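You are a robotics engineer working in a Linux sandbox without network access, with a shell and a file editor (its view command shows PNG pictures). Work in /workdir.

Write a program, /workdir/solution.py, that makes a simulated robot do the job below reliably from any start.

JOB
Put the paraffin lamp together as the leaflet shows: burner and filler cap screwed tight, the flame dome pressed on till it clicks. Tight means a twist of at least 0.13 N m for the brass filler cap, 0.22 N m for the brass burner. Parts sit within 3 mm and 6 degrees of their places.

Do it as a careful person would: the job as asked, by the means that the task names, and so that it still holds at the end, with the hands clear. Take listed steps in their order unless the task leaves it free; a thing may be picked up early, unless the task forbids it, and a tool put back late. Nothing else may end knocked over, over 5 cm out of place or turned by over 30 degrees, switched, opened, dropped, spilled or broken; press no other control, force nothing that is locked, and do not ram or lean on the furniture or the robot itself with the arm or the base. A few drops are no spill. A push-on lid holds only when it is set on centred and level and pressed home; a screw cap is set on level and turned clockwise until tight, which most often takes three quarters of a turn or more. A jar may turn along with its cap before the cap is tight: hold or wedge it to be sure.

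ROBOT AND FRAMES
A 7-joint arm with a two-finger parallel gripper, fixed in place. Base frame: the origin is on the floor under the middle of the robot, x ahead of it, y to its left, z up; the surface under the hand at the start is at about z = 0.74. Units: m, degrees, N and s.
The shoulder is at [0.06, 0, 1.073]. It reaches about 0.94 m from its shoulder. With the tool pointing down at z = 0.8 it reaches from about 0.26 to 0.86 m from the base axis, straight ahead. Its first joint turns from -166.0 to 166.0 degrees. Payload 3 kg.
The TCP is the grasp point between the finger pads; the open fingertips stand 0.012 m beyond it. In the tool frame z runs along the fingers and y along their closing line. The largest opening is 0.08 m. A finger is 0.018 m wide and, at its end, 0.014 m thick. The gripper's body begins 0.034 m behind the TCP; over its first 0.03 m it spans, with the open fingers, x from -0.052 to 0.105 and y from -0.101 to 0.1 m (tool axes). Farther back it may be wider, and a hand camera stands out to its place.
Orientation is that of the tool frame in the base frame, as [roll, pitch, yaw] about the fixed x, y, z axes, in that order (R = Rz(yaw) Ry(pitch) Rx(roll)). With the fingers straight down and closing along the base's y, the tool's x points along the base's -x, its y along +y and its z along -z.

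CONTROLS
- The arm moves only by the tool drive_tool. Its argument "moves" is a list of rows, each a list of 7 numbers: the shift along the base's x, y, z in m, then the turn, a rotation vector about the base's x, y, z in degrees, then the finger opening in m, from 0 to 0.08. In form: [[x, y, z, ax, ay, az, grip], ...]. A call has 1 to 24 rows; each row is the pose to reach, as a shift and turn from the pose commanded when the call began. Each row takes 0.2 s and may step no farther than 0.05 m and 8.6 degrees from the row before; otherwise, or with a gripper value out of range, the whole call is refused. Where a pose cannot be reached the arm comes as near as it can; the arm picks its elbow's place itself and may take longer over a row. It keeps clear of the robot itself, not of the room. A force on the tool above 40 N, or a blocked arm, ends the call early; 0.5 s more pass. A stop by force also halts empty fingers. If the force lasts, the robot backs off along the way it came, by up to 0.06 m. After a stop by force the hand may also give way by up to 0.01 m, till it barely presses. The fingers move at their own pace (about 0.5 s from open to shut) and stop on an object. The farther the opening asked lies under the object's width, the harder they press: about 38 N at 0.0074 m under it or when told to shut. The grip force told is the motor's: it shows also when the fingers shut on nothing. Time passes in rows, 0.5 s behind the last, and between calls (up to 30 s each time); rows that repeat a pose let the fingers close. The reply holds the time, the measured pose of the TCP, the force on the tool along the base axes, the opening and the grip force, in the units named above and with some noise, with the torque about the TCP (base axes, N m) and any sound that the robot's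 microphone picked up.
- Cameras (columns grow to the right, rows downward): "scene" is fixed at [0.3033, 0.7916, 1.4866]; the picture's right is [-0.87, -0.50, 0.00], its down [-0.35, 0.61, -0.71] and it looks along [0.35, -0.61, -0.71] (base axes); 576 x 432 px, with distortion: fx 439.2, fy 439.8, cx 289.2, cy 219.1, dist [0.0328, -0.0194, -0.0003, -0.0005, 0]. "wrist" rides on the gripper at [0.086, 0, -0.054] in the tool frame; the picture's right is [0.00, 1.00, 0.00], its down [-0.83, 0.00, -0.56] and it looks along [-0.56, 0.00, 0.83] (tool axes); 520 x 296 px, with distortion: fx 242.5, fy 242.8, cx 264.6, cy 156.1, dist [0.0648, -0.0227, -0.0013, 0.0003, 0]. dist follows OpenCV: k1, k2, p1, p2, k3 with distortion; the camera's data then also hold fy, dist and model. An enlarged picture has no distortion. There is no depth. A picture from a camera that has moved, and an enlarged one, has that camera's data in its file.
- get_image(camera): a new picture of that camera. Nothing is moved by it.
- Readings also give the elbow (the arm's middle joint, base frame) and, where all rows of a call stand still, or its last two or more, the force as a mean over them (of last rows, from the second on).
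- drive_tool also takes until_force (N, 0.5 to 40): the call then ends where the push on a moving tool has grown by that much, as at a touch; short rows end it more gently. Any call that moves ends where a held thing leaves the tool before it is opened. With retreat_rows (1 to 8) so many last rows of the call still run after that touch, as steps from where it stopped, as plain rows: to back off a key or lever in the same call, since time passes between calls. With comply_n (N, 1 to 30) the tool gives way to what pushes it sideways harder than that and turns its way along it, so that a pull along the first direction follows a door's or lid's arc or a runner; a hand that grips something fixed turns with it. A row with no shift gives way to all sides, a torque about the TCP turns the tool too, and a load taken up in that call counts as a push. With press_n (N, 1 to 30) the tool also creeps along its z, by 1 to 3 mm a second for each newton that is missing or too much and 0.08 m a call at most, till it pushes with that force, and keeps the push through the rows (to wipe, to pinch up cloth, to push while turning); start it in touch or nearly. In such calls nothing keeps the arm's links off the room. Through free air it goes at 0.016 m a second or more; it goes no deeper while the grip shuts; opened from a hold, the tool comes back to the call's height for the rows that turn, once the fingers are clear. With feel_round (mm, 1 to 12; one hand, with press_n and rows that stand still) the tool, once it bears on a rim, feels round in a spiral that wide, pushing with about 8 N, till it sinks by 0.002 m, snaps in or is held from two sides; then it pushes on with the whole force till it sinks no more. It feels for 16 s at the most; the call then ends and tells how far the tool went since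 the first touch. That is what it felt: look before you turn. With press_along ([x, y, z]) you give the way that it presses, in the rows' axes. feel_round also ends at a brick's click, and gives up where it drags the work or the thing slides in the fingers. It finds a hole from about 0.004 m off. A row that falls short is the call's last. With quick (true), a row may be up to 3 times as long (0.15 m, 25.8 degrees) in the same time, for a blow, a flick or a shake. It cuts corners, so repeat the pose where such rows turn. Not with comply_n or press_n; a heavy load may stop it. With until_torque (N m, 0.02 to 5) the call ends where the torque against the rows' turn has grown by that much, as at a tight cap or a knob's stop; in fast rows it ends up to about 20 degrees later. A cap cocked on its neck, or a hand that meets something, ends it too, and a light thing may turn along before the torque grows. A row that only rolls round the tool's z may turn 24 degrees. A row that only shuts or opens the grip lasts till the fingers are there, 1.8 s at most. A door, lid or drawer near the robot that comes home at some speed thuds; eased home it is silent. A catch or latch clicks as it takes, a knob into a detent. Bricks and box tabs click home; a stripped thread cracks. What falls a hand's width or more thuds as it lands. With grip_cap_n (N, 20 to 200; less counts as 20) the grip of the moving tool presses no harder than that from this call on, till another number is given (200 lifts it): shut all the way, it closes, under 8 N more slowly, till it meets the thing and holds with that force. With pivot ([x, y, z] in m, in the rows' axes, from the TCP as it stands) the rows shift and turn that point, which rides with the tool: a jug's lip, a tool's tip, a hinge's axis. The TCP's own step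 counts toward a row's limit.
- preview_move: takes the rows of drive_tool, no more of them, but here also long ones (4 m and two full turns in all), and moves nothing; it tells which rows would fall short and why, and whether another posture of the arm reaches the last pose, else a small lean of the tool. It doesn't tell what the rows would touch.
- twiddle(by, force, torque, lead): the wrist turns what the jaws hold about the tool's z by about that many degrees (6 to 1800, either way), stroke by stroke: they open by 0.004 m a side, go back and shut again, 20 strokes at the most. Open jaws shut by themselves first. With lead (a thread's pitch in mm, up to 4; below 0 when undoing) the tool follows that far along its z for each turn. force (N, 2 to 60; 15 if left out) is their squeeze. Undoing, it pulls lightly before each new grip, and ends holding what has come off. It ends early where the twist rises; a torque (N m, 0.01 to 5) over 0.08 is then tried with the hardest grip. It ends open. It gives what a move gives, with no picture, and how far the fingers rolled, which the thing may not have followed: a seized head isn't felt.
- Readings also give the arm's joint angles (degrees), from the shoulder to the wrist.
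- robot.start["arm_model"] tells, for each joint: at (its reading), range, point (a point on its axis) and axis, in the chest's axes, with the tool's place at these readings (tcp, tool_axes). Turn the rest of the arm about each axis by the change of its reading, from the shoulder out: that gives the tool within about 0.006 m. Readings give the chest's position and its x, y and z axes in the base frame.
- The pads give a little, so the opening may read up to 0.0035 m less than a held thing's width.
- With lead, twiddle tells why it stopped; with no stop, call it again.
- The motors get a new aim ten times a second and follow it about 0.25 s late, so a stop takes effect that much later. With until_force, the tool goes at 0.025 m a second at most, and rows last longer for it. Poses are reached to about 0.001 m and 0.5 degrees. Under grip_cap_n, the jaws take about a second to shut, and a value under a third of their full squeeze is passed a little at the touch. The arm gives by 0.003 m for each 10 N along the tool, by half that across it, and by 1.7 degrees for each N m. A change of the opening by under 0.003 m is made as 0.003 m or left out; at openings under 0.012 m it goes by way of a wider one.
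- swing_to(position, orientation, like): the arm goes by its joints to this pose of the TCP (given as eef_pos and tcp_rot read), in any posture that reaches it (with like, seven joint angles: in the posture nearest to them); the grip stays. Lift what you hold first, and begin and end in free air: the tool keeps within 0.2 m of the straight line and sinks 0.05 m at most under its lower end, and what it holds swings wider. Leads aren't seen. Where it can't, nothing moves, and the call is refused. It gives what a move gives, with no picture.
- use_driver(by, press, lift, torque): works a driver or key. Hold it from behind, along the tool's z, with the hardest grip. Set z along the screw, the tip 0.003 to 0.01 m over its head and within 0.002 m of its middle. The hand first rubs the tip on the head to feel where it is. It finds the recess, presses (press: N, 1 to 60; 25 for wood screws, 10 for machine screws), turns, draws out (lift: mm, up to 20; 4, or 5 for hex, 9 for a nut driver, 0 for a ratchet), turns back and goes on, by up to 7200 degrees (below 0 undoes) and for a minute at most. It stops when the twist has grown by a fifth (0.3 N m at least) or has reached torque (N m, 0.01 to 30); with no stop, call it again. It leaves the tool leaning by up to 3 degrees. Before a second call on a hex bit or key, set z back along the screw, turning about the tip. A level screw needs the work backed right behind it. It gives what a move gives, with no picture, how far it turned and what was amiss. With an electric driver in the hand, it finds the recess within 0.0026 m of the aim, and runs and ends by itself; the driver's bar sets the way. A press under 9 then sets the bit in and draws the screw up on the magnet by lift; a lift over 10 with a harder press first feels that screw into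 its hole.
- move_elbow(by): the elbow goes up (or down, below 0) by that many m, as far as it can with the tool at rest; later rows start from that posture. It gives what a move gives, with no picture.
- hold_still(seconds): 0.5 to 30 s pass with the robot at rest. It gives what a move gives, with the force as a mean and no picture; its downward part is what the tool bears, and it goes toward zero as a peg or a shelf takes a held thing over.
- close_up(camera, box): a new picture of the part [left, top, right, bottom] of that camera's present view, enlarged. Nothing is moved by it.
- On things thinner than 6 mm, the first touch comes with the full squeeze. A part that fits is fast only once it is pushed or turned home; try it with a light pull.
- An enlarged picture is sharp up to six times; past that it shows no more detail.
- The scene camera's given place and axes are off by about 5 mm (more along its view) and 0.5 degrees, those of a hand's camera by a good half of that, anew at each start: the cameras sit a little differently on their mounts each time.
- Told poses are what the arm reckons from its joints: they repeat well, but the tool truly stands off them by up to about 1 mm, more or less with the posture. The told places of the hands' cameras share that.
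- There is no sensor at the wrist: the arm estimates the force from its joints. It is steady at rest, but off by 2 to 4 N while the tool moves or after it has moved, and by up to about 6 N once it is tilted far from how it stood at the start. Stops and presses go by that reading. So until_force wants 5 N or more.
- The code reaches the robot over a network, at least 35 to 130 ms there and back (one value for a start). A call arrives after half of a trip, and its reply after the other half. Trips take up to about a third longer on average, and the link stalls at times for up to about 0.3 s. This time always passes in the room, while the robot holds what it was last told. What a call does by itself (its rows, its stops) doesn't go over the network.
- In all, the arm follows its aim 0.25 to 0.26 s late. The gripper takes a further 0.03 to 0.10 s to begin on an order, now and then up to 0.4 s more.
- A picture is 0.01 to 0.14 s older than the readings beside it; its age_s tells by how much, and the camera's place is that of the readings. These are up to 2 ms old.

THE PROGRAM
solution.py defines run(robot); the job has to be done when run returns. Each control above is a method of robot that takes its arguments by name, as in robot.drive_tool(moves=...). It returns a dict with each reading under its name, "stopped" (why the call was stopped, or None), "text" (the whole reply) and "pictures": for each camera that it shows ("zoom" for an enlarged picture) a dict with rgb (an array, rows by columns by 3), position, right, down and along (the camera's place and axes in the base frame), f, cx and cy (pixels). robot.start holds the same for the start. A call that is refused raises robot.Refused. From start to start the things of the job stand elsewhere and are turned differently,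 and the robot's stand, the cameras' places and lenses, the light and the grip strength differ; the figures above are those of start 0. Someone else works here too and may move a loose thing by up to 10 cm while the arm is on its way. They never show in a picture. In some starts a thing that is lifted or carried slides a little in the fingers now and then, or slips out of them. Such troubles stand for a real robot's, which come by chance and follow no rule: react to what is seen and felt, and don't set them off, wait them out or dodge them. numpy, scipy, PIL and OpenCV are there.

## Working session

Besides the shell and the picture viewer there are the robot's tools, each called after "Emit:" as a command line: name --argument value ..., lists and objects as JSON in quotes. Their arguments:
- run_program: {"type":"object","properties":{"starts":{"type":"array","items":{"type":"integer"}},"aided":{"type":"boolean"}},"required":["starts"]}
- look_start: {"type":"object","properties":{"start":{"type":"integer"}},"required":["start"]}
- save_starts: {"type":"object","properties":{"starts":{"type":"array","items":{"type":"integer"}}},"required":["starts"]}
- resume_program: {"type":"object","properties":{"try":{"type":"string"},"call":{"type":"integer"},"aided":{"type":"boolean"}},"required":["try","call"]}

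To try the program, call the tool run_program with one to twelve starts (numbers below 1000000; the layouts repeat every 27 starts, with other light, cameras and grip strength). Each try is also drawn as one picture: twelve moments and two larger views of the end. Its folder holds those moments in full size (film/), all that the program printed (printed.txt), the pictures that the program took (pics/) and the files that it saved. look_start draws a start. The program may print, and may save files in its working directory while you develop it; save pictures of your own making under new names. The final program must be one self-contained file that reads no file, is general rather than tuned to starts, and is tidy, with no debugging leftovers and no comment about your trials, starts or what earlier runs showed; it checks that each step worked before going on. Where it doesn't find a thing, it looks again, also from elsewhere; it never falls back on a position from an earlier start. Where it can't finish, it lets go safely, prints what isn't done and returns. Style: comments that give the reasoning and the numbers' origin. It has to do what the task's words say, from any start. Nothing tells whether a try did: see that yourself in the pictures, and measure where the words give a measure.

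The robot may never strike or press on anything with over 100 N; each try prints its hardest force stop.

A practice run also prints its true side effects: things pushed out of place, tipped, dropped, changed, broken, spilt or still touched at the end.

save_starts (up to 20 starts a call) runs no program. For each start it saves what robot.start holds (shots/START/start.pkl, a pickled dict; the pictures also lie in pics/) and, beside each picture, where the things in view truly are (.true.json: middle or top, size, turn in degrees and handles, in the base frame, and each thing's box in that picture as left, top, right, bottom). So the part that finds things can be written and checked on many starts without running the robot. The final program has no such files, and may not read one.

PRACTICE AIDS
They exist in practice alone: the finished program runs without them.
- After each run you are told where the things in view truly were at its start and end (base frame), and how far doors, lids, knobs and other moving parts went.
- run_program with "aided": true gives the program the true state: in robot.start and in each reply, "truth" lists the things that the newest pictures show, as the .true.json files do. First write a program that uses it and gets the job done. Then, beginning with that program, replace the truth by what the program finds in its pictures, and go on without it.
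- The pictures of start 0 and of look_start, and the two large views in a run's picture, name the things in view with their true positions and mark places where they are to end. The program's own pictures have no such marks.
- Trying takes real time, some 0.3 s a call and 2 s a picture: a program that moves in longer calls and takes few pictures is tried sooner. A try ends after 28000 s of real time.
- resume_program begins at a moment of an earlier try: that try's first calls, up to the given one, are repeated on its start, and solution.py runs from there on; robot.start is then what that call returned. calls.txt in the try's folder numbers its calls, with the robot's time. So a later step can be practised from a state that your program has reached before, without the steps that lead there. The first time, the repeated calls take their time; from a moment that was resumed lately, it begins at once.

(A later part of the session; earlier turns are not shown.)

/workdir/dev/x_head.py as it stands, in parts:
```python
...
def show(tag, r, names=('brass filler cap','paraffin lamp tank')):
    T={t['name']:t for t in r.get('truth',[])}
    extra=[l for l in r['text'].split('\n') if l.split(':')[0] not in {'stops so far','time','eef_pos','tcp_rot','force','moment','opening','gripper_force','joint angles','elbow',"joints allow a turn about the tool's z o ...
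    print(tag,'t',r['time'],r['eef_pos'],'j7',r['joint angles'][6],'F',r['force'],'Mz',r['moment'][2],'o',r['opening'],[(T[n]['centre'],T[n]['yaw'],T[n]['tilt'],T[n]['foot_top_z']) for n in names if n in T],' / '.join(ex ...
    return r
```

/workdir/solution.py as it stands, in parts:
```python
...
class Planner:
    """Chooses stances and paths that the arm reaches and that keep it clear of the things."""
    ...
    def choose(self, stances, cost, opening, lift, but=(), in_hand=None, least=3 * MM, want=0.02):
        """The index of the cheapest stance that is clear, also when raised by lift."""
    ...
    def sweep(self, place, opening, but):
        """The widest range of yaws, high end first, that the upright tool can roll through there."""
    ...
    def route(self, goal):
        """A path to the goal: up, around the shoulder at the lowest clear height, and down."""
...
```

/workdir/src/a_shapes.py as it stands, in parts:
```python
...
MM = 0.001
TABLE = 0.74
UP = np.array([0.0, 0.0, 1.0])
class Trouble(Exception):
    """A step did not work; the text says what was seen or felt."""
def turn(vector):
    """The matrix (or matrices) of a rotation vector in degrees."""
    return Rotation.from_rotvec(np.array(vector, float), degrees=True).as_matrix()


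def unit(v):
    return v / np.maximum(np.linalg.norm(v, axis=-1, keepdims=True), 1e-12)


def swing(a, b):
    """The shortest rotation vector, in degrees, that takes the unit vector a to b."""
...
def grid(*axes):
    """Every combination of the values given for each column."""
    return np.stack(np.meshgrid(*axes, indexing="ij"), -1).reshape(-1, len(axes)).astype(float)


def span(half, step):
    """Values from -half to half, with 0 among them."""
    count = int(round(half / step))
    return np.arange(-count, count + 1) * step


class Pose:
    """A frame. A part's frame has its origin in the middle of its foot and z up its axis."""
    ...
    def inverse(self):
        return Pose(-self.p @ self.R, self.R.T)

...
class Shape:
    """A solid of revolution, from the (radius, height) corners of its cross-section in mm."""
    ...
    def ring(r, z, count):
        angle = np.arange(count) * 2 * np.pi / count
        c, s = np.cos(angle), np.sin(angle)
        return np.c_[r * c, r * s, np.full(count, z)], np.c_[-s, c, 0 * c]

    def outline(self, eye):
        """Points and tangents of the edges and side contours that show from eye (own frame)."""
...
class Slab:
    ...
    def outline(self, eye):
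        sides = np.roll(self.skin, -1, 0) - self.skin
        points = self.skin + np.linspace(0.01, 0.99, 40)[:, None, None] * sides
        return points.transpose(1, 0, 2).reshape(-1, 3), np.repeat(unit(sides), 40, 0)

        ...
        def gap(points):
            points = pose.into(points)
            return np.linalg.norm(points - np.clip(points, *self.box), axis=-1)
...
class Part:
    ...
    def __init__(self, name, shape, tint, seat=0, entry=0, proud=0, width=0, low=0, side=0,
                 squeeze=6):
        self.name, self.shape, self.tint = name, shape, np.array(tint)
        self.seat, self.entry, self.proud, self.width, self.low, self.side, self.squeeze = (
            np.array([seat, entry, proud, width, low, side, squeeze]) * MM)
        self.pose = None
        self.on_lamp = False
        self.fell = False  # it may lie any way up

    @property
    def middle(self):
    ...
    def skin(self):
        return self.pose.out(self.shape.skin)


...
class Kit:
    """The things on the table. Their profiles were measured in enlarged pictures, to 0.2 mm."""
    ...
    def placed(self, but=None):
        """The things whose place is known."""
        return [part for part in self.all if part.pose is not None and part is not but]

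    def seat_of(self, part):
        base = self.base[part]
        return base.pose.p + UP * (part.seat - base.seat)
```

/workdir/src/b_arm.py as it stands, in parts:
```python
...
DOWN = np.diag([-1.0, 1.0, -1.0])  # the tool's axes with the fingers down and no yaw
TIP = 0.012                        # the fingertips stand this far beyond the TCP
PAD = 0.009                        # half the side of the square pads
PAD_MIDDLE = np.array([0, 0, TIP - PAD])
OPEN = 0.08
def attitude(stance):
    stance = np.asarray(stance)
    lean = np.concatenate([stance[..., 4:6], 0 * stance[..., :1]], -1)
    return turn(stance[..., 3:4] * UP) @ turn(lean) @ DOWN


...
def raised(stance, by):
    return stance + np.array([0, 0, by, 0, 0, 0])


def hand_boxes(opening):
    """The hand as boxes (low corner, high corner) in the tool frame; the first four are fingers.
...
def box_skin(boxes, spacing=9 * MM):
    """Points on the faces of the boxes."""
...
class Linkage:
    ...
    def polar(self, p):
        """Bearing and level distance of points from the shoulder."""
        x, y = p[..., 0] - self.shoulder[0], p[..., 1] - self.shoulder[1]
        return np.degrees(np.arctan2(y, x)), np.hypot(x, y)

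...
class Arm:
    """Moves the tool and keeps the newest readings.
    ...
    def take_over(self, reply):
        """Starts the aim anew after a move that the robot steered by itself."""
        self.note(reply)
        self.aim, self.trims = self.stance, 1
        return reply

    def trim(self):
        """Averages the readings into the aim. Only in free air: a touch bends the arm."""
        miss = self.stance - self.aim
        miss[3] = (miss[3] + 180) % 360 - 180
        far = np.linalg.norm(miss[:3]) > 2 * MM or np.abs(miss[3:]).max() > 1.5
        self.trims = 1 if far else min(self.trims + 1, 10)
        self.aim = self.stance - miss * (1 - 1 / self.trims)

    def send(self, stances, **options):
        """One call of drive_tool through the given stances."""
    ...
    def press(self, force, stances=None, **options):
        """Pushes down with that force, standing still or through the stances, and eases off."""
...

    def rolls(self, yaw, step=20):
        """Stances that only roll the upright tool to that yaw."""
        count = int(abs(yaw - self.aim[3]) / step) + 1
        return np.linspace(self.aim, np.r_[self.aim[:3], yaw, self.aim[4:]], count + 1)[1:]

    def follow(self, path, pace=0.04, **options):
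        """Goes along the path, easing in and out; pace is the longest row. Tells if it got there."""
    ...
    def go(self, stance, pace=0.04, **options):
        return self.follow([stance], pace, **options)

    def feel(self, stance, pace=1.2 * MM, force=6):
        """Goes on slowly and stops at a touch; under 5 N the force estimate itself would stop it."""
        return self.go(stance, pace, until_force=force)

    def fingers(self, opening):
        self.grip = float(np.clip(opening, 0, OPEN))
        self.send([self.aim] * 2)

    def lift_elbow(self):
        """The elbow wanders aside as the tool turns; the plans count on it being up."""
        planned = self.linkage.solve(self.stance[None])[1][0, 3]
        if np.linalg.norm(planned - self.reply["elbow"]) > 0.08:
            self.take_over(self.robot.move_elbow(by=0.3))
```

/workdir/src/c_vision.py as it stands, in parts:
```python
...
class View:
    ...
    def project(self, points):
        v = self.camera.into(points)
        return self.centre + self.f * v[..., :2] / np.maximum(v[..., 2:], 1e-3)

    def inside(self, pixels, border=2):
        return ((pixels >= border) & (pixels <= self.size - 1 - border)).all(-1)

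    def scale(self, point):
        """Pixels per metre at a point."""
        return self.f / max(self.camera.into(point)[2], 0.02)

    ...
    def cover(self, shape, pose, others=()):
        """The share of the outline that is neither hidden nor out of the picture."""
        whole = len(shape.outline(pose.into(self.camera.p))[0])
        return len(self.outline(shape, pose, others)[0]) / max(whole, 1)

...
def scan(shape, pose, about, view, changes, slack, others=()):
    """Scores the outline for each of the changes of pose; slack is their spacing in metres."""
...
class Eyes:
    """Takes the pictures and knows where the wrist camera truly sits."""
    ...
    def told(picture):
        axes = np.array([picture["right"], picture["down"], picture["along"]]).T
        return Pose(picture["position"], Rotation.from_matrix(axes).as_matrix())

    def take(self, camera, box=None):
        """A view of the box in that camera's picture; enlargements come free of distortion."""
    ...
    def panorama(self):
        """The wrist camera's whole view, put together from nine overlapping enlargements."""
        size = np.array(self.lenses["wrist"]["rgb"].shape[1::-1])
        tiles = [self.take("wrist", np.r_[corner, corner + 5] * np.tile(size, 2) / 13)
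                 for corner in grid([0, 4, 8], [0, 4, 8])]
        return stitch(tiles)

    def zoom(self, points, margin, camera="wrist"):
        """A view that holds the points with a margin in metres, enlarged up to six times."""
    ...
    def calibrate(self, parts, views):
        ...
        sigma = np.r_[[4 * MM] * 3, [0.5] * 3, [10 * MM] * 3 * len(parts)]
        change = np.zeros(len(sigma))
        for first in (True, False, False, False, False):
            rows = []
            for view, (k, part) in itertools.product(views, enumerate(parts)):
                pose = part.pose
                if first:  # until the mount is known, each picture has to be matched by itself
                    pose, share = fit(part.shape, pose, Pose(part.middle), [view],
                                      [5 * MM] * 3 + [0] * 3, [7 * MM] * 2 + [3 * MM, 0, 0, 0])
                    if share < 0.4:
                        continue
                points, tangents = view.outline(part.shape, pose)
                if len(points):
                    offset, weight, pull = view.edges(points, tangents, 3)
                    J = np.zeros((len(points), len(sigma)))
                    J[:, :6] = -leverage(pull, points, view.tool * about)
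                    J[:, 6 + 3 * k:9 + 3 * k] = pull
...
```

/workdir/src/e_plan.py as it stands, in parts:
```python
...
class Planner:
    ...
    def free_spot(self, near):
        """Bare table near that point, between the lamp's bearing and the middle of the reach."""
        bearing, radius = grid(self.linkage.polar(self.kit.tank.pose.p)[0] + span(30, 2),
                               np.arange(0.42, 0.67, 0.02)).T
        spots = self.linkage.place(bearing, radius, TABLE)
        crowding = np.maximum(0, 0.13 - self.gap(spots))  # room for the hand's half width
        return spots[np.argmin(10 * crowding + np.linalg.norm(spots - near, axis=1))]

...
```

```bash
cd /workdir && cat > src/d_find.py <<'EOF'

# ---------------------------------------------------------------------------------------------
# Finding

def best_of(leads):
    return max(leads, key=lambda lead: lead[0], default=(0.0, None))


class Finder:
    """Finds things by combing the table with their outlines. A lead is a score and a pose."""

    SURE = 0.6   # things mostly score 0.65 to 0.95 where they are, and under 0.55 elsewhere
    FAIR = 0.45  # enough for a thing in shadow or partly hidden, if nothing suits better
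    CELL = 0.06  # an outline is drawn once for a square this wide

    def __init__(self, kit, linkage):
        self.kit, self.linkage = kit, linkage

    def judge(self, part, pose, views, shift, turns=(0, 0, 0)):
        """The lead for the part after fitting it within that shift and those turns of the pose."""
        shape, others = part.shape, self.kit.placed(but=part)
        pose, share = fit(shape, pose, Pose(pose.out(shape.middle), pose.R), views,
                          [3 * MM] * 3 + list(turns), [shift, shift, 0, *turns], others)
        along = [scan(shape, pose, pose, view, np.zeros((1, 6)), 1.5 / view.scale(pose.p), others)[0]
                 for view in views]
        seen = min(1, 1.2 * max(view.cover(shape, pose, others) for view in views))
        likeness = max(view.likeness(part, pose) for view in views)
        return np.sqrt(share * max(0, *along) * seen) * likeness, pose

    def rests(self, part, tumbled):
        """Ways in which the thing may stand, with its middle over the origin."""
        kit, shape = self.kit, part.shape
        if part is kit.board:
            return [Pose(UP * 4 * MM, turn(UP * yaw)) for yaw in range(0, 180, 6)]
        if part is kit.leaflet:  # an A3 sheet that leans back
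            facing = self.linkage.polar(kit.tank.pose.p)[0] + span(45, 5)
            return [Pose(UP * 0.131, turn(UP * yaw) @ turn([0, -58, 0])) for yaw in facing]
        ways = [(0, 0)]
        if tumbled:
            step = 30 if shape.reach < 0.035 else 15
            ways += [(180, 0), *itertools.product((30, 60, 90, 120), range(0, 360, step))]
        turns = [turn(UP * yaw) @ turn([0, tilt, 0]) for tilt, yaw in ways]
        return [Pose(np.r_[-R[:2] @ shape.middle, -(shape.skin @ R[2]).min()], R) for R in turns]

    def spots(self, part, within):
        """The cells of the table, and of the tank's top, within that distance of its last place."""
        kit = self.kit
        spots = grid(span(1.2, self.CELL), span(1.2, self.CELL), [TABLE])
        near, far = (0.7, 1.2) if part is kit.leaflet else (0.25, 0.97)
        distance = self.linkage.polar(spots)[1]
        spots = spots[(distance > near) & (distance < far)]
        if part.fell:
            top = grid(span(self.CELL, self.CELL), span(self.CELL, self.CELL), [kit.filler.seat])
            spots = np.vstack([spots, kit.tank.pose.p + top])
        if part is kit.board and part.pose is None:  # it carries the cork washer
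            part, within = kit.cork, 0.02
        if part.pose is not None:
            spots = spots[np.linalg.norm((spots - part.middle)[:, :2], axis=1) < within + self.CELL]
        return spots

    def comb(self, part, view, spots, tumbled):
        """The five best leads that one view gives for the part around these spots."""
        shape, others = part.shape, self.kit.placed(but=part)
        rests = self.rests(part, tumbled)
        step = 3 * MM if len(rests) == 1 else max(4 * MM, shape.reach / 25)
        shifts = grid(span(self.CELL / 2, step), span(self.CELL / 2, step), *[[0]] * 4)
        leads = []
        for spot, rest in itertools.product(spots[view.inside(view.project(spots), -30)], rests):
            pose = Pose(spot + rest.p, rest.R)
            score = scan(shape, pose, Pose(pose.p), view, shifts, step)
            leads.append((score.max(), Pose(pose.p + shifts[score.argmax(), :3], rest.R)))
        leads = sorted(leads, key=lambda lead: -lead[0])[:40 + len(leads) // 20]
        leads.sort(key=lambda lead: -lead[0] * view.likeness(part, lead[1])
                   * view.cover(shape, lead[1], others) ** 0.5)
        turns = (0, 0, 3) if isinstance(shape, Slab) else (15 * tumbled, 15 * tumbled, 0)
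        return [self.judge(part, pose, [view], step, turns) for _, pose in leads[:5]]

    def find(self, part, views, within, tumbled=False):
        """Looks for the thing where it was, then around there; tells if it has been found."""
        leads = [self.judge(part, part.pose, [view], 12 * MM) for view in views if part.pose]
        if best_of(leads)[0] < self.SURE:
            spots = self.spots(part, within)
            leads += [lead for view in views for lead in self.comb(part, view, spots, tumbled)]
        score, pose = best_of(leads)
        dbg('find', part.name, '%.2f' % score, None if pose is None else (mm(pose.p), round(pose.tilt)), tru(part))
        if score > self.FAIR:
            part.pose = pose
        return score > self.FAIR

    def find_lamp(self, views, within):
        """Finds the tank, and how it is turned: its filler neck stands 53 mm from its axis."""
        kit, tank = self.kit, self.kit.tank
        before = {part: part.pose for part in kit.placed() if part.on_lamp}
        for part in before.keys() - {tank}:
            part.pose = None  # they go wherever the tank has gone
        found = self.find(tank, views, within)
        top = kit.cap if kit.cap.on_lamp else kit.filler
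        ways, scores = Shape.ring(53 * MM, top.seat, 120)[0], np.zeros(120)
        for view in views if found else ():
            pose = self.judge(tank, tank.pose, [view], 12 * MM)[1]
            scores += scan(top.shape, pose, Pose(pose.p), view, np.c_[ways, 0 * ways], 2 * MM)
        if found:
            tank.pose = Pose(np.r_[tank.pose.p[:2], before[tank].p[2] if before else TABLE])
        for part in kit.all:
            if part.on_lamp and part is not tank and tank.pose:
                aside = ways[scores.argmax(), :2] * (part in (kit.filler, kit.red, kit.cap))
                part.pose = Pose(tank.pose.p + np.r_[aside, part.seat])
        dbg('filler', kit.filler.pose and mm(kit.filler.pose.p), np.sort(scores)[[-1, -8]] * 100)
        return found

    def settle(self, part, pose, views):
        """The lead after fitting place, height and tilt to close views from two sides."""
        shape, others = part.shape, self.kit.placed(but=part)
        middle = pose.out(shape.middle)
        first, second = sorted(views, key=lambda view: -view.cover(shape, pose, others))
        # One picture fixes the line of sight on which it lies, the other the place on that line.
        sight = Pose(middle, turn(swing(UP, unit(first.camera.p - middle))))
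        for pictures, search in (([first], [0.022, 0.022, 0]), (views, [2 * MM, 2 * MM, 0.025])):
            pose = fit(shape, pose, sight, pictures, [3 * MM] * 3 + [0] * 3, search + [0] * 3, others)[0]
        return self.judge(part, pose, views, 1.5 * MM, (15, 15, 0))

    def study(self, part, views):
        """Finds how the part stands from two close views; tells if it is there."""
        shape = part.shape
        leads = [self.settle(part, part.pose, views)]
        if leads[0][0] < self.SURE or part.fell:
            spot = np.r_[part.middle[:2], max(TABLE, part.skin[:, 2].min())]
            poses = [pose for view in views for _, pose in self.comb(part, view, spot[None], True)[:2]]
            flip = Pose(2 * shape.middle, turn([180, 0, 0]))
            leads += [self.settle(part, pose, views) for pose in poses]
            leads += [self.settle(part, best_of(leads)[1] * flip, views)]
            # A pose that explains more edges wins: a cap's top would also fit over its mouth.
            count = lambda pose: sum(len(view.outline(shape, pose)[0]) for view in views)
            leads = [max(leads, key=lambda lead: (lead[0] - 0.45) * count(lead[1]))]
            if leads[0][1].tilt > 90 and part in (self.kit.red, self.kit.cork):
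                leads = [(leads[0][0], leads[0][1] * flip)]  # a washer has no wrong side
        score, pose = leads[0]
        dbg('study', part.name, '%.2f' % score, mm(pose.p), 'moved', mm(pose.p - part.pose.p), 'tilt %.1f' % pose.tilt, tru(part))
        if score > 0.5:
            part.pose = pose
        return score > 0.5
EOF
cat > src/f_job.py <<'EOF'

# ---------------------------------------------------------------------------------------------
# The job

LEVEL = np.zeros(3)  # no yaw and no lean
PITCH = 1.5 * MM     # of both threads


class Job:
    def __init__(self, robot):
        self.robot = robot
        self.kit = Kit()
        self.arm = Arm(robot)
        self.eyes = Eyes(robot, self.arm)
        self.finder = Finder(self.kit, self.arm.linkage)
        self.planner = Planner(self.arm, self.kit)
        self.seen = None  # the held part's pose in the tool frame, as a free fit gives it
        # The work lies around the point at which the scene camera looks.
        scene = Eyes.told(self.eyes.lenses["scene"])
        self.bearing = self.arm.linkage.polar(
            scene.p + scene.axis * (TABLE - scene.p[2]) / scene.axis[2])[0]

    # Looking

    def travel(self, goal):
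        if not self.arm.follow(self.planner.route(goal)):
            raise Trouble(f"the arm was stopped on its way ({self.arm.reply['stopped']})")
        self.arm.trim()
        self.arm.lift_elbow()

    def rise(self, bearing, radius=0.45):
        """Goes to where the hand is clear of everything and its camera overlooks the table."""
        self.travel(np.r_[self.arm.linkage.place(bearing, radius, TABLE + 0.42), bearing, 0, 12])

    def survey(self):
        """Finds all things from above, or checks that they are still where they were."""
        kit, finder = self.kit, self.finder
        missing = [part for part in kit.all if part is kit.tank or not part.on_lamp]
        views = []
        for again, (radius, offsets) in enumerate(((0.45, (-30, 0, 30)), (0.58, (-42, -14, 14, 42)),
                                                   (0.36, (-60, -20, 20, 60)))):
            nearer_end = self.arm.linkage.polar(self.arm.tool.p)[0] > self.bearing
            for offset in sorted(offsets, reverse=nearer_end):
                self.rise(self.bearing + offset, radius)
                views.append(self.eyes.panorama())
            within = 2.0 if again else 0.2  # things are moved by 0.1 m at most, but they may roll
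            for part in list(missing):
                if part is kit.tank:
                    found = finder.find_lamp(views, within)
                elif part is kit.leaflet:
                    found = kit.tank.pose and finder.find(part, [self.eyes.take("scene")], within)
                else:
                    found = finder.find(part, views, within, part.fell or again == 2 and part in kit.order)
                if found or part in (kit.block, kit.board):
                    missing.remove(part)
            if not missing:
                break
            views = views[-len(offsets):] if again else []
        for part in missing:
            if part is not kit.leaflet and part.pose is None:
                raise Trouble(f"the {part.name} was not found")
        return views

    def viewpoint(self, part, target, distance, bearing=0, tilt=0, slant=(0, 0)):
        """Brings the wrist camera to look at the target, as near as can be to the way asked.

        bearing is the hand's yaw from the arm's, tilt its lean, slant the target's angle off the
        middle of the picture.
        """
        wanted = self.arm.linkage.polar(target)[0] + bearing
        yaw, lean, extra = grid(self.planner.yaws(target, 20), [-30, -20, -10, 0, 10, 20],
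                                [0, 0.02, 0.05, 0.1, 0.16]).T
        stances = np.c_[np.zeros((len(yaw), 3)), yaw, 0 * yaw, lean]
        sight = turn([*slant, 0])[:, 2] * (distance + extra[:, None])
        sight = self.eyes.mount.out(sight * np.linspace(0, 1, 12)[:, None, None])
        sight = np.einsum("nij,knj->kni", attitude(stances), sight)
        stances[:, :3] = target - sight[-1]
        blocked = (self.planner.gap(stances[:, :3] + sight[:-2], but=part) == 0).any(0)
        cost = abs(yaw - wanted) / 40 + abs(lean + tilt) / 15 + extra / 0.04 + 4 * blocked
        stance = self.planner.choose(stances, cost, OPEN, least=0.012)
        if stance is None:
            raise Trouble(f"the camera cannot be brought to look at the {part.name}")
        self.travel(stance)

    def calibrate(self):
        """Looks at the tank's two necks from all sides to find how the wrist camera sits."""
        tank, filler = self.kit.tank, self.kit.filler
        if not self.locate(tank):
            raise Trouble("the tank is not where it was")
        shift = np.r_[tank.pose.p[:2], TABLE] - (filler.pose.p - UP * filler.seat)
        views = []
        for bearing, tilt, distance, slant in (
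                (0, -20, 0.25, (0, 0)), (-90, 0, 0.15, (0, 20)), (-90, 0, 0.125, (-16, 0)),
                (0, 20, 0.15, (0, 0)), (90, 0, 0.15, (0, 20)), (90, 0, 0.125, (-16, 0)),
                (180, 0, 0.15, (0, 0))):
            self.viewpoint(tank, tank.pose.p + UP * 0.09, distance, bearing, tilt, slant)
            views.append(self.eyes.zoom(tank.pose.out(Shape.ring(0.07, 0.08, 12)[0]), 0.012))
            for part, z in ((tank, 0.087), (filler, 0.007)):
                views.append(self.eyes.zoom(part.pose.out(Shape.ring(0.013, z, 8)[0]), 0.016))
        share = self.eyes.calibrate([tank, filler], views)
        dbg('calibrated %.2f' % share, mm(self.eyes.mount.p - self.eyes.told_mount.p), Rotation.from_matrix((self.eyes.told_mount.inverse() * self.eyes.mount).R).as_rotvec(degrees=True) * 10, mm(tank.pose.p), mm(filler.pose.p), tru(tank))
        if share < 0.7:
            self.eyes.mount = self.eyes.told_mount
            raise Trouble("the pictures of the tank do not agree")

    def locate(self, part):
        """Takes a close look at the part from two sides; tells if it is there."""
        views = []
        nearer = 1 if self.arm.aim[3] > self.arm.linkage.polar(part.middle)[0] + 20 else -1
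        for side in (nearer, -nearer):
            self.viewpoint(part, part.middle, 0.17 + part.shape.reach, 20 + 45 * side)
            views.append(self.eyes.zoom(part.skin, 0.025))
        return self.finder.study(part, views)

    def measure(self, part, within, points=None):
        """Measures the place of a part whose height and tilt are known; gives the picture."""
        view = self.eyes.zoom(part.skin if points is None else points, within + 3 * MM)
        level = [within, within, 0, 0, 0, 0]
        pose, share = fit(part.shape, part.pose, Pose(part.middle), [view], level, level,
                          self.kit.placed(but=part))
        dbg('measure', part.name, mm(pose.p), 'moved', mm(pose.p - part.pose.p), 'share %.2f' % share, tru(part))
        if share < 0.45:
            raise Trouble(f"the {part.name} is not where it was")
        part.pose = pose
        return view

    # Holding

    def grasps(self, part):
        """Stances that put the pads on the part's gripping band, and their costs."""
        pose, yaws = part.pose, self.planner.yaws(part.pose.p)
        leans = [0, 4, -4, 8, -8, 13, -13, 19, 25, 32, 40]
        if pose.tilt > 45:
            leans += [-19, -24]
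        elif part is self.kit.shade:  # the chimney will pass through it, beside the hand
            leans = [60]
        if 4 < pose.tilt < 172:  # the closing line has to be level and square to its axis
            square = np.degrees(np.arctan2(pose.axis[1], pose.axis[0])) + span(360, 180)
            yaws = square[(square > yaws[0] - 25) & (square < yaws[-1] + 25)]
        yaw, lean, side = grid(yaws, leans, sorted({-part.side, part.side})).T
        stances = np.c_[np.zeros((len(yaw), 3)), yaw, 0 * yaw, lean]
        R = attitude(stances)
        extent = lambda way: PAD * np.abs(way @ R[..., ::2]).sum(1)  # of a pad, from its middle
        pads = pose.p + pose.axis * (part.low + extent(pose.axis))[:, None] + R[..., 1] * side[:, None]
        pads[:, 2] = np.maximum(pads[:, 2], part.skin[:, 2].min() + 0.4 * MM + extent(UP))
        stances[:, :3] = pads - R @ PAD_MIDDLE
        if pose.tilt > 45:  # the hand can lean farther to the side that lifts its camera
            axis = DOWN @ (pose.axis @ R).T
            return stances, np.abs(np.degrees(np.arctan2(-axis[0], axis[2])) - 20) / 10
        return stances, np.abs(lean) / (4 if part.shape.height < 0.01 else 12)

    def pick(self, part):
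        """Grips the part, lifts it and finds how it sits in the fingers."""
        arm, upright = self.arm, part.pose.tilt < 4
        if upright:
            part.pose = Pose(part.pose.p)
        width = part.width if upright or part.side else 2 * part.shape.radius
        opening = min(width + 0.014, OPEN)
        stances, cost = self.grasps(part)
        clear = np.ptp(part.skin[:, 2]) - part.low * upright + 0.008
        stance = self.planner.choose(stances, cost, opening, clear + 0.032, but=part)
        if stance is None:
            raise Trouble(f"the hand has no room to grip the {part.name}")
        dbg('grasp', part.name, mm(stance))
        offset = stance - np.r_[part.pose.p, LEVEL]
        self.travel(raised(stance, clear + 0.032))
        self.measure(part, 4 * MM)
        stance = offset + np.r_[part.pose.p, LEVEL]
        arm.grip = opening
        arm.go(raised(stance, clear), 0.015)
        arm.trim()
        if not arm.feel(raised(stance, 4 * MM), 5 * MM, 8):
            raise Trouble(f"the fingers met something over the {part.name}")
        if part.low < MM and upright:
            # A washer is too thin to trust the pictures for its height: the tips feel for it.
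            touched = not arm.feel(raised(stance, -3 * MM), 0.7 * MM, 5)
            dbg('touch', touched, mm(arm.stance - stance))
            if not touched or arm.stance[2] > stance[2] + 2 * MM:
                raise Trouble(f"the fingers did not come down beside the {part.name}")
            arm.go(np.r_[stance[:2], arm.stance[2] + 0.3 * MM, stance[3:]])
        elif not arm.feel(stance):
            arm.go(raised(arm.aim, 0.5 * MM))
        self.measure(part, MM)
        arm.fingers(part.width - part.squeeze)
        dbg('gripped', arm.opening * 1000, arm.reply['gripper_force'], mm(arm.stance - stance))
        if upright:
            view = self.measure(part, MM)
        else:  # the pads may have turned it
            view = self.eyes.zoom(part.skin, 5 * MM)
            part.pose = self.finder.judge(part, part.pose, [view], 3 * MM, (12, 12, 0))[1]
        arm.held, arm.in_hand = part, view.tool.inverse() * part.pose
        self.seen = self.fit_held(view, arm.in_hand)[0]
        dbg('in hand', mm(arm.in_hand.p), 'seen', mm(self.seen.p - arm.in_hand.p), swing(arm.in_hand.axis, self.seen.axis))
        if not arm.go(raised(arm.aim, 0.03), 0.012):
            raise Trouble(f"the {part.name} could not be lifted ({arm.reply['stopped']})")
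        arm.trim()
        self.check_held()

    def fit_held(self, view, guess, shift=0.0, twist=0.0, free=1.0):
        """Flat pads let a part slide along them and turn about the closing line, but little else."""
        pose, share = fit(self.arm.held.shape, view.tool * guess, view.tool * Pose(PAD_MIDDLE), [view],
                          free * np.array([2 * MM, 0.5 * MM, 2 * MM, 1, 3, 0]),
                          [shift, 0, shift, 0, twist, 0])
        return view.tool.inverse() * pose, share

    def check_held(self):
        """Looks at the part in the fingers and takes note if it has slid; tells if it has."""
        arm, part = self.arm, self.arm.held
        view = self.eyes.zoom(part.skin, 8 * MM)
        unmoved = self.fit_held(view, self.seen, free=0)[1]
        seen, share = max((self.fit_held(view, self.seen, shift, twist) for shift, twist in
                           ((0, 0), (3 * MM, 5), (10 * MM, 20))), key=lambda result: result[1])
        change = seen * self.seen.inverse()
        dbg('held', part.name, mm(seen.p - self.seen.p), swing(self.seen.axis, seen.axis), 'share %.2f was %.2f' % (share, unmoved), 'o %.1f' % (arm.opening * 1000), mm(part.middle[:2]), '%.1f' % (part.pose.p[2] * 1000), tru(part))
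        if share < 0.45:
            raise Trouble(f"the {part.name} is no longer seen in the fingers")
        # Other fits are often nearly as good, so only a clearly better one counts.
        if share < unmoved + 0.12:
            return False
        dbg('SLID')
        self.seen, arm.in_hand = seen, change * arm.in_hand
        part.pose = arm.tool * arm.in_hand
        return True

    def upright(self, foot, yaws):
        """Stances that hold the part upright with its foot at that point."""
        stances = np.zeros((len(yaws), 6))
        stances[:, 3], stances[:, 4:] = yaws, swing(DOWN @ self.arm.in_hand.axis, UP)[:2]
        stances[:, :3] = foot - attitude(stances) @ self.arm.in_hand.p
        return stances

    def let_go(self, lift):
        arm = self.arm
        arm.held = arm.in_hand = None
        arm.fingers(arm.opening + 7 * MM)
        arm.go(raised(arm.aim, lift), 0.015)
        arm.trim()
        arm.fingers(OPEN)

    def set_down(self):
        """Stands the held part on the table, as nearly upright as the hand can lean."""
        arm, part = self.arm, self.arm.held
        spot = self.planner.free_spot(part.middle)
        level = self.upright(spot, [0])[0, 4:]
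        leans = np.vstack([grid([0], span(75, 5)), level])
        stances = np.array([np.r_[spot, yaw, lean] for yaw in self.planner.yaws(spot, 30) for lean in leans])
        R = attitude(stances)
        stances[:, :2] -= (R @ arm.in_hand.out(part.shape.middle))[:, :2]
        depth = -(R[:, 2] @ arm.in_hand.out(part.shape.skin).T).min(1)
        body = -(R[:, 2] @ box_skin(hand_boxes(OPEN)[4:]).T).min(1)
        fall = np.maximum(0, body + 3 * MM - depth)
        stances[:, 2] += depth + fall
        tilt = np.degrees(np.arccos(np.clip(R[:, 2] @ arm.in_hand.axis, -1, 1)))
        stance = self.planner.choose(stances, tilt / 10 + fall / 0.008, arm.opening + 7 * MM, 0.04)
        if stance is None:
            raise Trouble(f"there is no room to set the {part.name} down")
        dbg('set down', part.name, mm(stance))
        self.travel(raised(stance, 0.04))
        arm.feel(raised(stance, 6 * MM), 4 * MM, 8) and arm.feel(raised(stance, -MM))
        part.fell = part.fell or part.pose.tilt > 4
        self.let_go(0.06)

    def free_hand(self):
        """After a trouble: sets down what is still held and lifts the open hand clear."""
        arm, part = self.arm, self.arm.held
        if part:
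            try:
                self.check_held()
            except Trouble:
                part.fell = True
                if arm.opening < arm.grip + 2 * MM:  # nothing keeps the fingers apart
                    return self.let_go(0.06)
            lamp = max(other.skin[:, 2].max() for other in self.kit.placed() if other.on_lamp)
            if np.linalg.norm((part.middle - self.kit.tank.middle)[:2]) < 0.08:
                arm.go(raised(arm.aim, max(0, lamp + 0.02 - part.skin[:, 2].min())), 0.006)
            return self.set_down()
        self.let_go(0.06 if arm.stance[2] < TABLE + 0.3 else 0)

    # Fitting

    def place(self, part):
        """Lowers the held part onto its seat and lets go."""
        arm, kit = self.arm, self.kit
        base, depth = kit.base[part], part.entry - part.seat
        # The wick tube would meet the palm before the cork washer is down; it falls the last bit.
        end = 4 * MM if part is kit.cork else part.proud - MM
        stances = self.upright(kit.seat_of(part) + UP * end, self.planner.yaws(base.pose.p))
        mid_wrist = np.abs(stances[:, 3] - arm.linkage.polar(base.pose.p)[0] - 45)
        stance = self.planner.choose(stances, mid_wrist / 300, arm.opening + 7 * MM, depth + 0.025)
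        if stance is None:
            raise Trouble(f"the hand has no room to put the {part.name} on")
        over = lambda height: self.upright(kit.seat_of(part) + UP * height, stance[3:4])[0]
        self.travel(over(depth + 0.025))
        self.check_held()
        neck = base.pose.out(Shape.ring(0.022, 0.087, 8)[0])
        self.measure(base, 4 * MM, neck if base is kit.tank else None)
        # Each fit is looked at once more just before it is entered.
        for height in (depth + 4 * MM, 16 * MM)[:1 + (depth > 0.035)]:
            for _ in range(3):
                if not arm.feel(over(height), 5 * MM, 8):
                    raise Trouble(f"the {part.name} met something on its way down")
                arm.trim()
                if not self.check_held():
                    break
        dbg('over', mm(arm.stance - arm.aim), tru(part), tru(base))
        short = lambda: arm.stance[2] - over(part.proud)[2] > 2 * MM
        if not arm.feel(over(end), 1.5 * MM) and short():
            dbg('short', mm(arm.stance - over(0)), arm.reply['force'], tru(part))
            arm.feel_round(8)
            if short():
                raise Trouble(f"the {part.name} did not go down")
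        dbg('down', mm(arm.stance - over(0)), arm.reply['force'], tru(part))
        part.pose = Pose(kit.seat_of(part) + UP * part.proud)
        self.let_go(max(part.entry - part.seat, part.shape.height) - part.low + 0.02)

    def sits(self, part, proud):
        """Whether the part is on its seat: about half of the 3 mm and 6 degrees that are allowed."""
        miss = part.pose.p - self.kit.seat_of(part)
        return np.hypot(*miss[:2]) < 2.5 * MM and -2 * MM < miss[2] < proud + 1.5 * MM and part.pose.tilt < 3.5

    def height_left(self, part):
        """How far a part on its neck still stands over its seat."""
        view = self.eyes.zoom(part.skin, 5 * MM)
        pose, share = fit(part.shape, part.pose, Pose(part.middle), [view],
                          [0.15 * MM, 0.15 * MM, 3 * MM, 0, 0, 0], [0, 0, 3 * MM, 0, 0, 0])
        dbg('left %.2f' % ((pose.p[2] - self.kit.seat_of(part)[2]) * 1000), mm(pose.p - part.pose.p)[:2], 'share %.2f' % share, tru(part), tru(self.kit.tank))
        if share < 0.4:
            raise Trouble(f"the {part.name} is no longer seen on its neck")
        part.pose = Pose(np.r_[part.pose.p[:2], pose.p[2]])
        return pose.p[2] - self.kit.seat_of(part)[2]

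    def screw(self, part):
        """Runs the part down its thread and tightens it."""
        arm, kit = self.arm, self.kit
        part.pose = Pose(part.pose.p)
        around = lambda low, yaw: np.r_[part.pose.p + UP * (low + TIP), yaw, 0, 0]
        opening = part.width + 8 * MM
        high, low = self.planner.sweep(kit.seat_of(part) + UP * (part.low + TIP), opening, part)
        dbg('sweep', high, low)
        self.travel(around(part.shape.height + 0.03, high))
        self.measure(part, 2 * MM)
        arm.grip = opening
        arm.go(around(part.shape.height + 6 * MM, high), 0.01)
        if not arm.feel(around(part.low, high), 3 * MM, 8):
            raise Trouble(f"the fingers met something beside the {part.name}")
        left = self.height_left(part)
        for _ in range(3 + int(left / PITCH * 360 / (high - low))):
            # A light grip slips before it can strip the thread or turn the tank.
            arm.send(arm.rolls(min(high, low + max(left, 0) / PITCH * 360 + 40)))
            self.stroke(part, around(part.low, arm.aim[3]), low, part.width - 4 * MM, 5)
            left = self.height_left(part)
            if left < 0.3 * MM:
                break
        checkpoint(self, 'down ' + part.name)
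        # The burner is tightened by its wide, knurled body. The twists asked for lie a fifth
        # over those of the task.
        width, tips, torque = (part.width, part.low, 0.16) if part is kit.cap else (0.042, 0.011, 0.265)
        arm.fingers(width + 8 * MM)
        high, low = self.planner.sweep(around(tips, 0)[:3], width + 0.014, part)
        dbg('sweep', high, low)
        for _ in range(3):
            arm.go(around(part.low, arm.aim[3]), 0.01)
            arm.send(arm.rolls(high))
            # The tank alone would turn along at about 0.3 N m; pressed down, it holds.
            self.stroke(part, around(tips, high), max(low + 15, high - 60), 0, 12, width)
            arm.go(around(tips, arm.aim[3]), 0.01)
            reply = arm.take_over(self.robot.twiddle(by=15, force=30, torque=torque, lead=PITCH / MM))
            arm.grip = arm.opening
            left = self.height_left(part)
            if "rose" in reply["text"]:
                break
        self.let_go(0.055)
        if "rose" not in reply["text"] or left > 1.5 * MM:
            raise Trouble(f"the {part.name} did not come tight")

    def stroke(self, part, start, yaw, grip, force, width=None):
        """Grips the part, turns it clockwise to that yaw while pressing on it, and opens."""
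        arm = self.arm
        arm.go(start, 0.01)
        arm.fingers(grip)
        reply = arm.press(force, [arm.aim] * 3 + list(arm.rolls(yaw)))
        dbg('stroke %.0f' % (start[3] - yaw), mm(arm.stance[:3] - start[:3]), reply['force'], reply['gripper_force'], tru(part), tru(self.kit.tank))
        arm.fingers((width or part.width) + 8 * MM)

    def click(self, part):
        """Presses the dome home with the shut fingers. A push fit takes 25 N at the most."""
        arm = self.arm
        top = self.kit.seat_of(part) + UP * (part.shape.height + TIP)
        yaws = self.planner.yaws(top)
        stances = np.c_[np.tile(top, (len(yaws), 1)), yaws, np.zeros((len(yaws), 2))]
        stance = self.planner.choose(stances, 0 * yaws, 0, 0.03)
        if stance is None:
            raise Trouble(f"the hand has no room to press the {part.name}")
        self.travel(raised(stance, 0.03))
        arm.fingers(0)
        for force in (28, 35):
            if any("snap" in sound or "click" in sound for sound in arm.heard):
                break
            arm.go(raised(stance, 5 * MM), 0.01)
            # The arm gives by 0.3 mm for each newton, so the rows lead on well under the top.
            arm.send([raised(stance, z) for z in np.linspace(4, -14, 19) * MM], until_force=force)
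            dbg('pressed', mm(arm.stance - stance), arm.reply['force'])
        self.let_go(0.04)
        if not (self.locate(part) and self.sits(part, -0.5 * MM) or arm.heard):
            raise Trouble(f"the {part.name} did not click")

    def fit_part(self, part):
        """One round for a part: looks where it is and does what comes next. Tells if it is done."""
        kit = self.kit
        if not self.locate(part):
            part.fell = part.fell or part.doubted
            part.doubted = True
            raise Trouble(f"the {part.name} is not where it was")
        if not self.sits(part, part.proud):
            upright = part.pose.tilt < 4
            self.pick(part)
            self.arm.heard.clear()
            self.place(part) if upright else self.set_down()
            return False
        if part in (kit.cap, kit.burner):
            self.screw(part)
        if part is kit.dome:
            self.click(part)
        part.pose, part.on_lamp = Pose(np.r_[part.pose.p[:2], kit.seat_of(part)[2]]), True
        return True

    def persist(self, step, *args):
        """Repeats a step until it is done; after a trouble, frees the hand and looks anew."""
        for _ in range(10):
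            try:
                if step(*args) is not False:
                    return
            except (Trouble, self.robot.Refused) as trouble:
                print(f"Looking again: {trouble}.")
                self.free_hand()
                self.survey()
        raise Trouble("it went wrong too often")

    def assemble(self):
        kit = self.kit
        if not restore(self):
            views = self.survey()
            self.persist(self.calibrate)
            for view in views:  # the same pictures tell more now that the camera's place is known
                view.camera = view.tool * self.eyes.mount
            for part in kit.order + [kit.block, kit.board]:
                self.finder.find(part, views, 0.2)
        for part in kit.order:
            if part.on_lamp: continue  # dev
            checkpoint(self, part.name)
            self.persist(self.fit_part, part)


def run(robot):
    job = Job(robot)
    try:
        job.assemble()
        print("The lamp is put together.")
    except (Trouble, robot.Refused) as trouble:
        left = ", ".join(part.name for part in job.kit.order if not part.on_lamp)
        print(f"Stopped: {trouble}. Not done: {left}.")
    try:
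        job.free_hand()
        job.rise(job.bearing)
    except (Trouble, robot.Refused) as trouble:
        print(f"The hand could not be parked: {trouble}.")
EOF
python3 - <<'EOF'
s=open('/workdir/src/b_arm.py').read()
s=s.replace('''    def rolls(self, yaw, step=20):''','''    def feel_round(self, force):
        """Lets the robot search for the hole under the held part, in a spiral of 3 mm."""
        self.take_over(self.send([self.aim] * 4, press_n=force, press_along=[0, 0, -1], feel_round=3))

    def rolls(self, yaw, step=20):''')
open('/workdir/src/b_arm.py','w').write(s)
s=open('/workdir/src/a_shapes.py').read()
s=s.replace('''        self.fell = False  # it may lie any way up
''','''        self.fell = False  # it may lie any way up
        self.doubted = False
''')
open('/workdir/src/a_shapes.py','w').write(s)
s=open('/workdir/src/f_job.py').read()
s=s.replace('''        if not self.locate(tank):
            raise Trouble("the tank is not where it was")
        shift = np.r_[tank.pose.p[:2], TABLE] - (filler.pose.p - UP * filler.seat)
''','')
open('/workdir/src/f_job.py','w').write(s)
s=open('/workdir/src/c_vision.py').read()
s=s.replace("[5 * MM] * 3 + [0] * 3, [7 * MM] * 2 + [3 * MM, 0, 0, 0])","[5 * MM] * 3 + [0] * 3, [14 * MM] * 2 + [3 * MM, 0, 0, 0])")
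open('/workdir/src/c_vision.py','w').write(s)
EOF
cat > dev/hooks.py <<'EOF'

# ======== development hooks (not part of the program) ========
import pickle, os, sys, time
np.set_printoptions(suppress=True, precision=1, linewidth=200)
_fit = fit
_N = [0]
def _overlay(shape, pose, views, others, text):
    for v in views:
        im = np.ascontiguousarray(v.rgb.copy())
        pts, _ = v.outline(shape, pose, others)
        for u in v.project(pts):
            cv2.circle(im, (int(round(u[0])), int(round(u[1]))), 0, (0, 255, 255), -1)
        cv2.putText(im, text, (4, 14), 0, 0.45, (255, 255, 0), 1)
        os.makedirs('ov', exist_ok=True)
        _N[0] += 1
        cv2.imwrite('ov/%03d.jpg' % _N[0], im[..., ::-1], [1, 88])
def fit(shape, pose, about, views, sigma, search=(0,) * 6, others=()):
    out = _fit(shape, pose, about, views, sigma, search, others)
    f = sys._getframe(1); name = f.f_code.co_name
    if name in ('measure', 'height_left') or name == 'judge' and len(views) == 2 or name == 'fit_held' and not f.f_locals['shift'] > 4e-3 and f.f_locals['shift']:
        _overlay(shape, out[0], views, others, '%d %s %.2f' % (_N[0] + 1, name, out[1]))
    return out
class Rec:
    def __init__(s, robot):
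        s.r = robot; s.start = robot.start; s.Refused = robot.Refused; s.log = [('start', {}, robot.start)]; s.T = {}; s.spent = {}
    def __getattr__(s, name):
        def call(**kw):
            t0 = time.time()
            r = getattr(s.r, name)(**kw)
            key = name + ''.join('/' + k for k in kw if k in ('until_force', 'press_n')); e = s.spent.setdefault(key, [0, 0]); e[0] += 1; e[1] += time.time() - t0
            s.log.append((name, kw, r))
            extra = [l for l in r['text'].split('\n') if l.split(':')[0] not in KNOWN and 'times; it has' not in l and l != 'taken' and 'changed by as much as was asked' not in l and not (name == 'move_elbow' and 'out of reach' in l)]
            if extra or name in ('twiddle',):
                print('      #%d %s t=%s p=%s F=%s o=%s g=%s | %s' % (len(s.log) - 1, name, r.get('time'), r.get('eef_pos'), r.get('force'), r.get('opening'), r.get('gripper_force'), ' / '.join(extra).replace('; the commanded pose now lies on the row\'s line, as far along as the tool got', '')))
            held = JOB and JOB.arm.held and TN.get(JOB.arm.held.name, JOB.arm.held.name)
            for t in r.get('truth', []):
                old = s.T.get(t['name'])
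                if old and old[1] and t['name'] != held and (np.linalg.norm(np.subtract(old[0]['centre'], t['centre'])) > 0.006 or abs(old[0]['tilt'] - t['tilt']) > 8):
                    print('      #%d MOVED %s %s t%s -> %s t%s, tcp %s t=%s' % (len(s.log) - 1, t['name'], old[0]['centre'], old[0]['tilt'], t['centre'], t['tilt'], r.get('eef_pos'), r.get('time')))
                s.T[t['name']] = t, t['name'] != held
            return r
        return call
KNOWN = {'stops so far', 'time', 'eef_pos', 'tcp_rot', 'force', 'moment', 'opening', 'gripper_force', 'joint angles', 'elbow', "joints allow a turn about the tool's z of", 'chest position', 'chest axes', 'mean force'}
TN = {'tank': 'paraffin lamp tank', 'red washer': 'small red washer', 'filler cap': 'brass filler cap', 'burner': 'brass burner', 'flame dome': 'steel flame dome', 'shade': 'lamp shade'}
def tru(part):
    t = REC.T.get(TN.get(part.name, part.name))
    if not t: return ''
    t = t[0]
    return 'T%s y%.0f t%.0f z%.0f' % (str([round(c * 1000) for c in t['centre'][:2]]).replace(' ', ''), t['yaw'], t['tilt'], t['foot_top_z'][0] * 1000)
def mm(s):
    return np.asarray(s) * np.array([1000, 1000, 1000, 1, 1, 1])[:len(s)]
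def dbg(*a):
    print('#%d/%d' % (CALL0 + len(REC.log) - 1, _N[0]), *a, flush=True)
KEEP = {'on_lamp', 'fell', 'doubted'}
def checkpoint(job, name):
    P = lambda q: None if q is None else (q.p, q.R)
    st = dict(start=REC.start, mount=P(job.eyes.mount), aim=job.arm.aim, grip=job.arm.grip,
              parts=[(P(p.pose), {k: v for k, v in p.__dict__.items() if k in KEEP}) for p in job.kit.all], call=CALL0 + len(REC.log) - 1)
    pickle.dump(st, open('ck_%s.pkl' % name.replace(' ', '_'), 'wb'))
    print('== %s  call %d  t=%s' % (name, st['call'], job.arm.reply['time']))
CK, CALL0, JOB = None, 0, None
def restore(job):
    global JOB
    JOB = job
    if CK is None:
        return False
    P = lambda q: None if q is None else Pose(*q)
    job.eyes.mount = P(CK['mount'])
    for p, (pose, d) in zip(job.kit.all, CK['parts']):
        p.pose = P(pose); p.__dict__.update(d)
    job.arm.take_over(REC.drive_tool(moves=[[0, 0, 0, 0, 0, 0, CK['grip']]]))
    job.arm.aim, job.arm.grip = CK['aim'], CK['grip']
    return True
_run = run
def run(robot):
    global REC, CK, CALL0
    REC = Rec(robot)
    if robot.start['time'] > 0:
        CK = pickle.load(open(open('/workdir/dev/resume.txt').read().strip(), 'rb'))
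        REC.start, CALL0 = CK['start'], CK['call']
    t0 = time.time(); c0 = time.process_time()
    try:
        _run(REC)
    except Exception:
        import traceback; print(traceback.format_exc())
    finally:
        print('real %.0f s, cpu %.0f s' % (time.time() - t0, time.process_time() - c0), {k: (v[0], round(v[1])) for k, v in REC.spent.items()})
        for n, kw, r in REC.log[1:]:
            for p in r.get('pictures', {}).values():
                p['rgb'] = None
        pickle.dump(REC.log, open('rec.pkl', 'wb'))
        print('\n' * 3000)
EOF
cat src/*.py dev/hooks.py > solution.py && python3 -c "import ast;ast.parse(open('/workdir/solution.py').read())" && python3 -m pyflakes solution.py
```

```text
python3.13: No module named pyflakes
```

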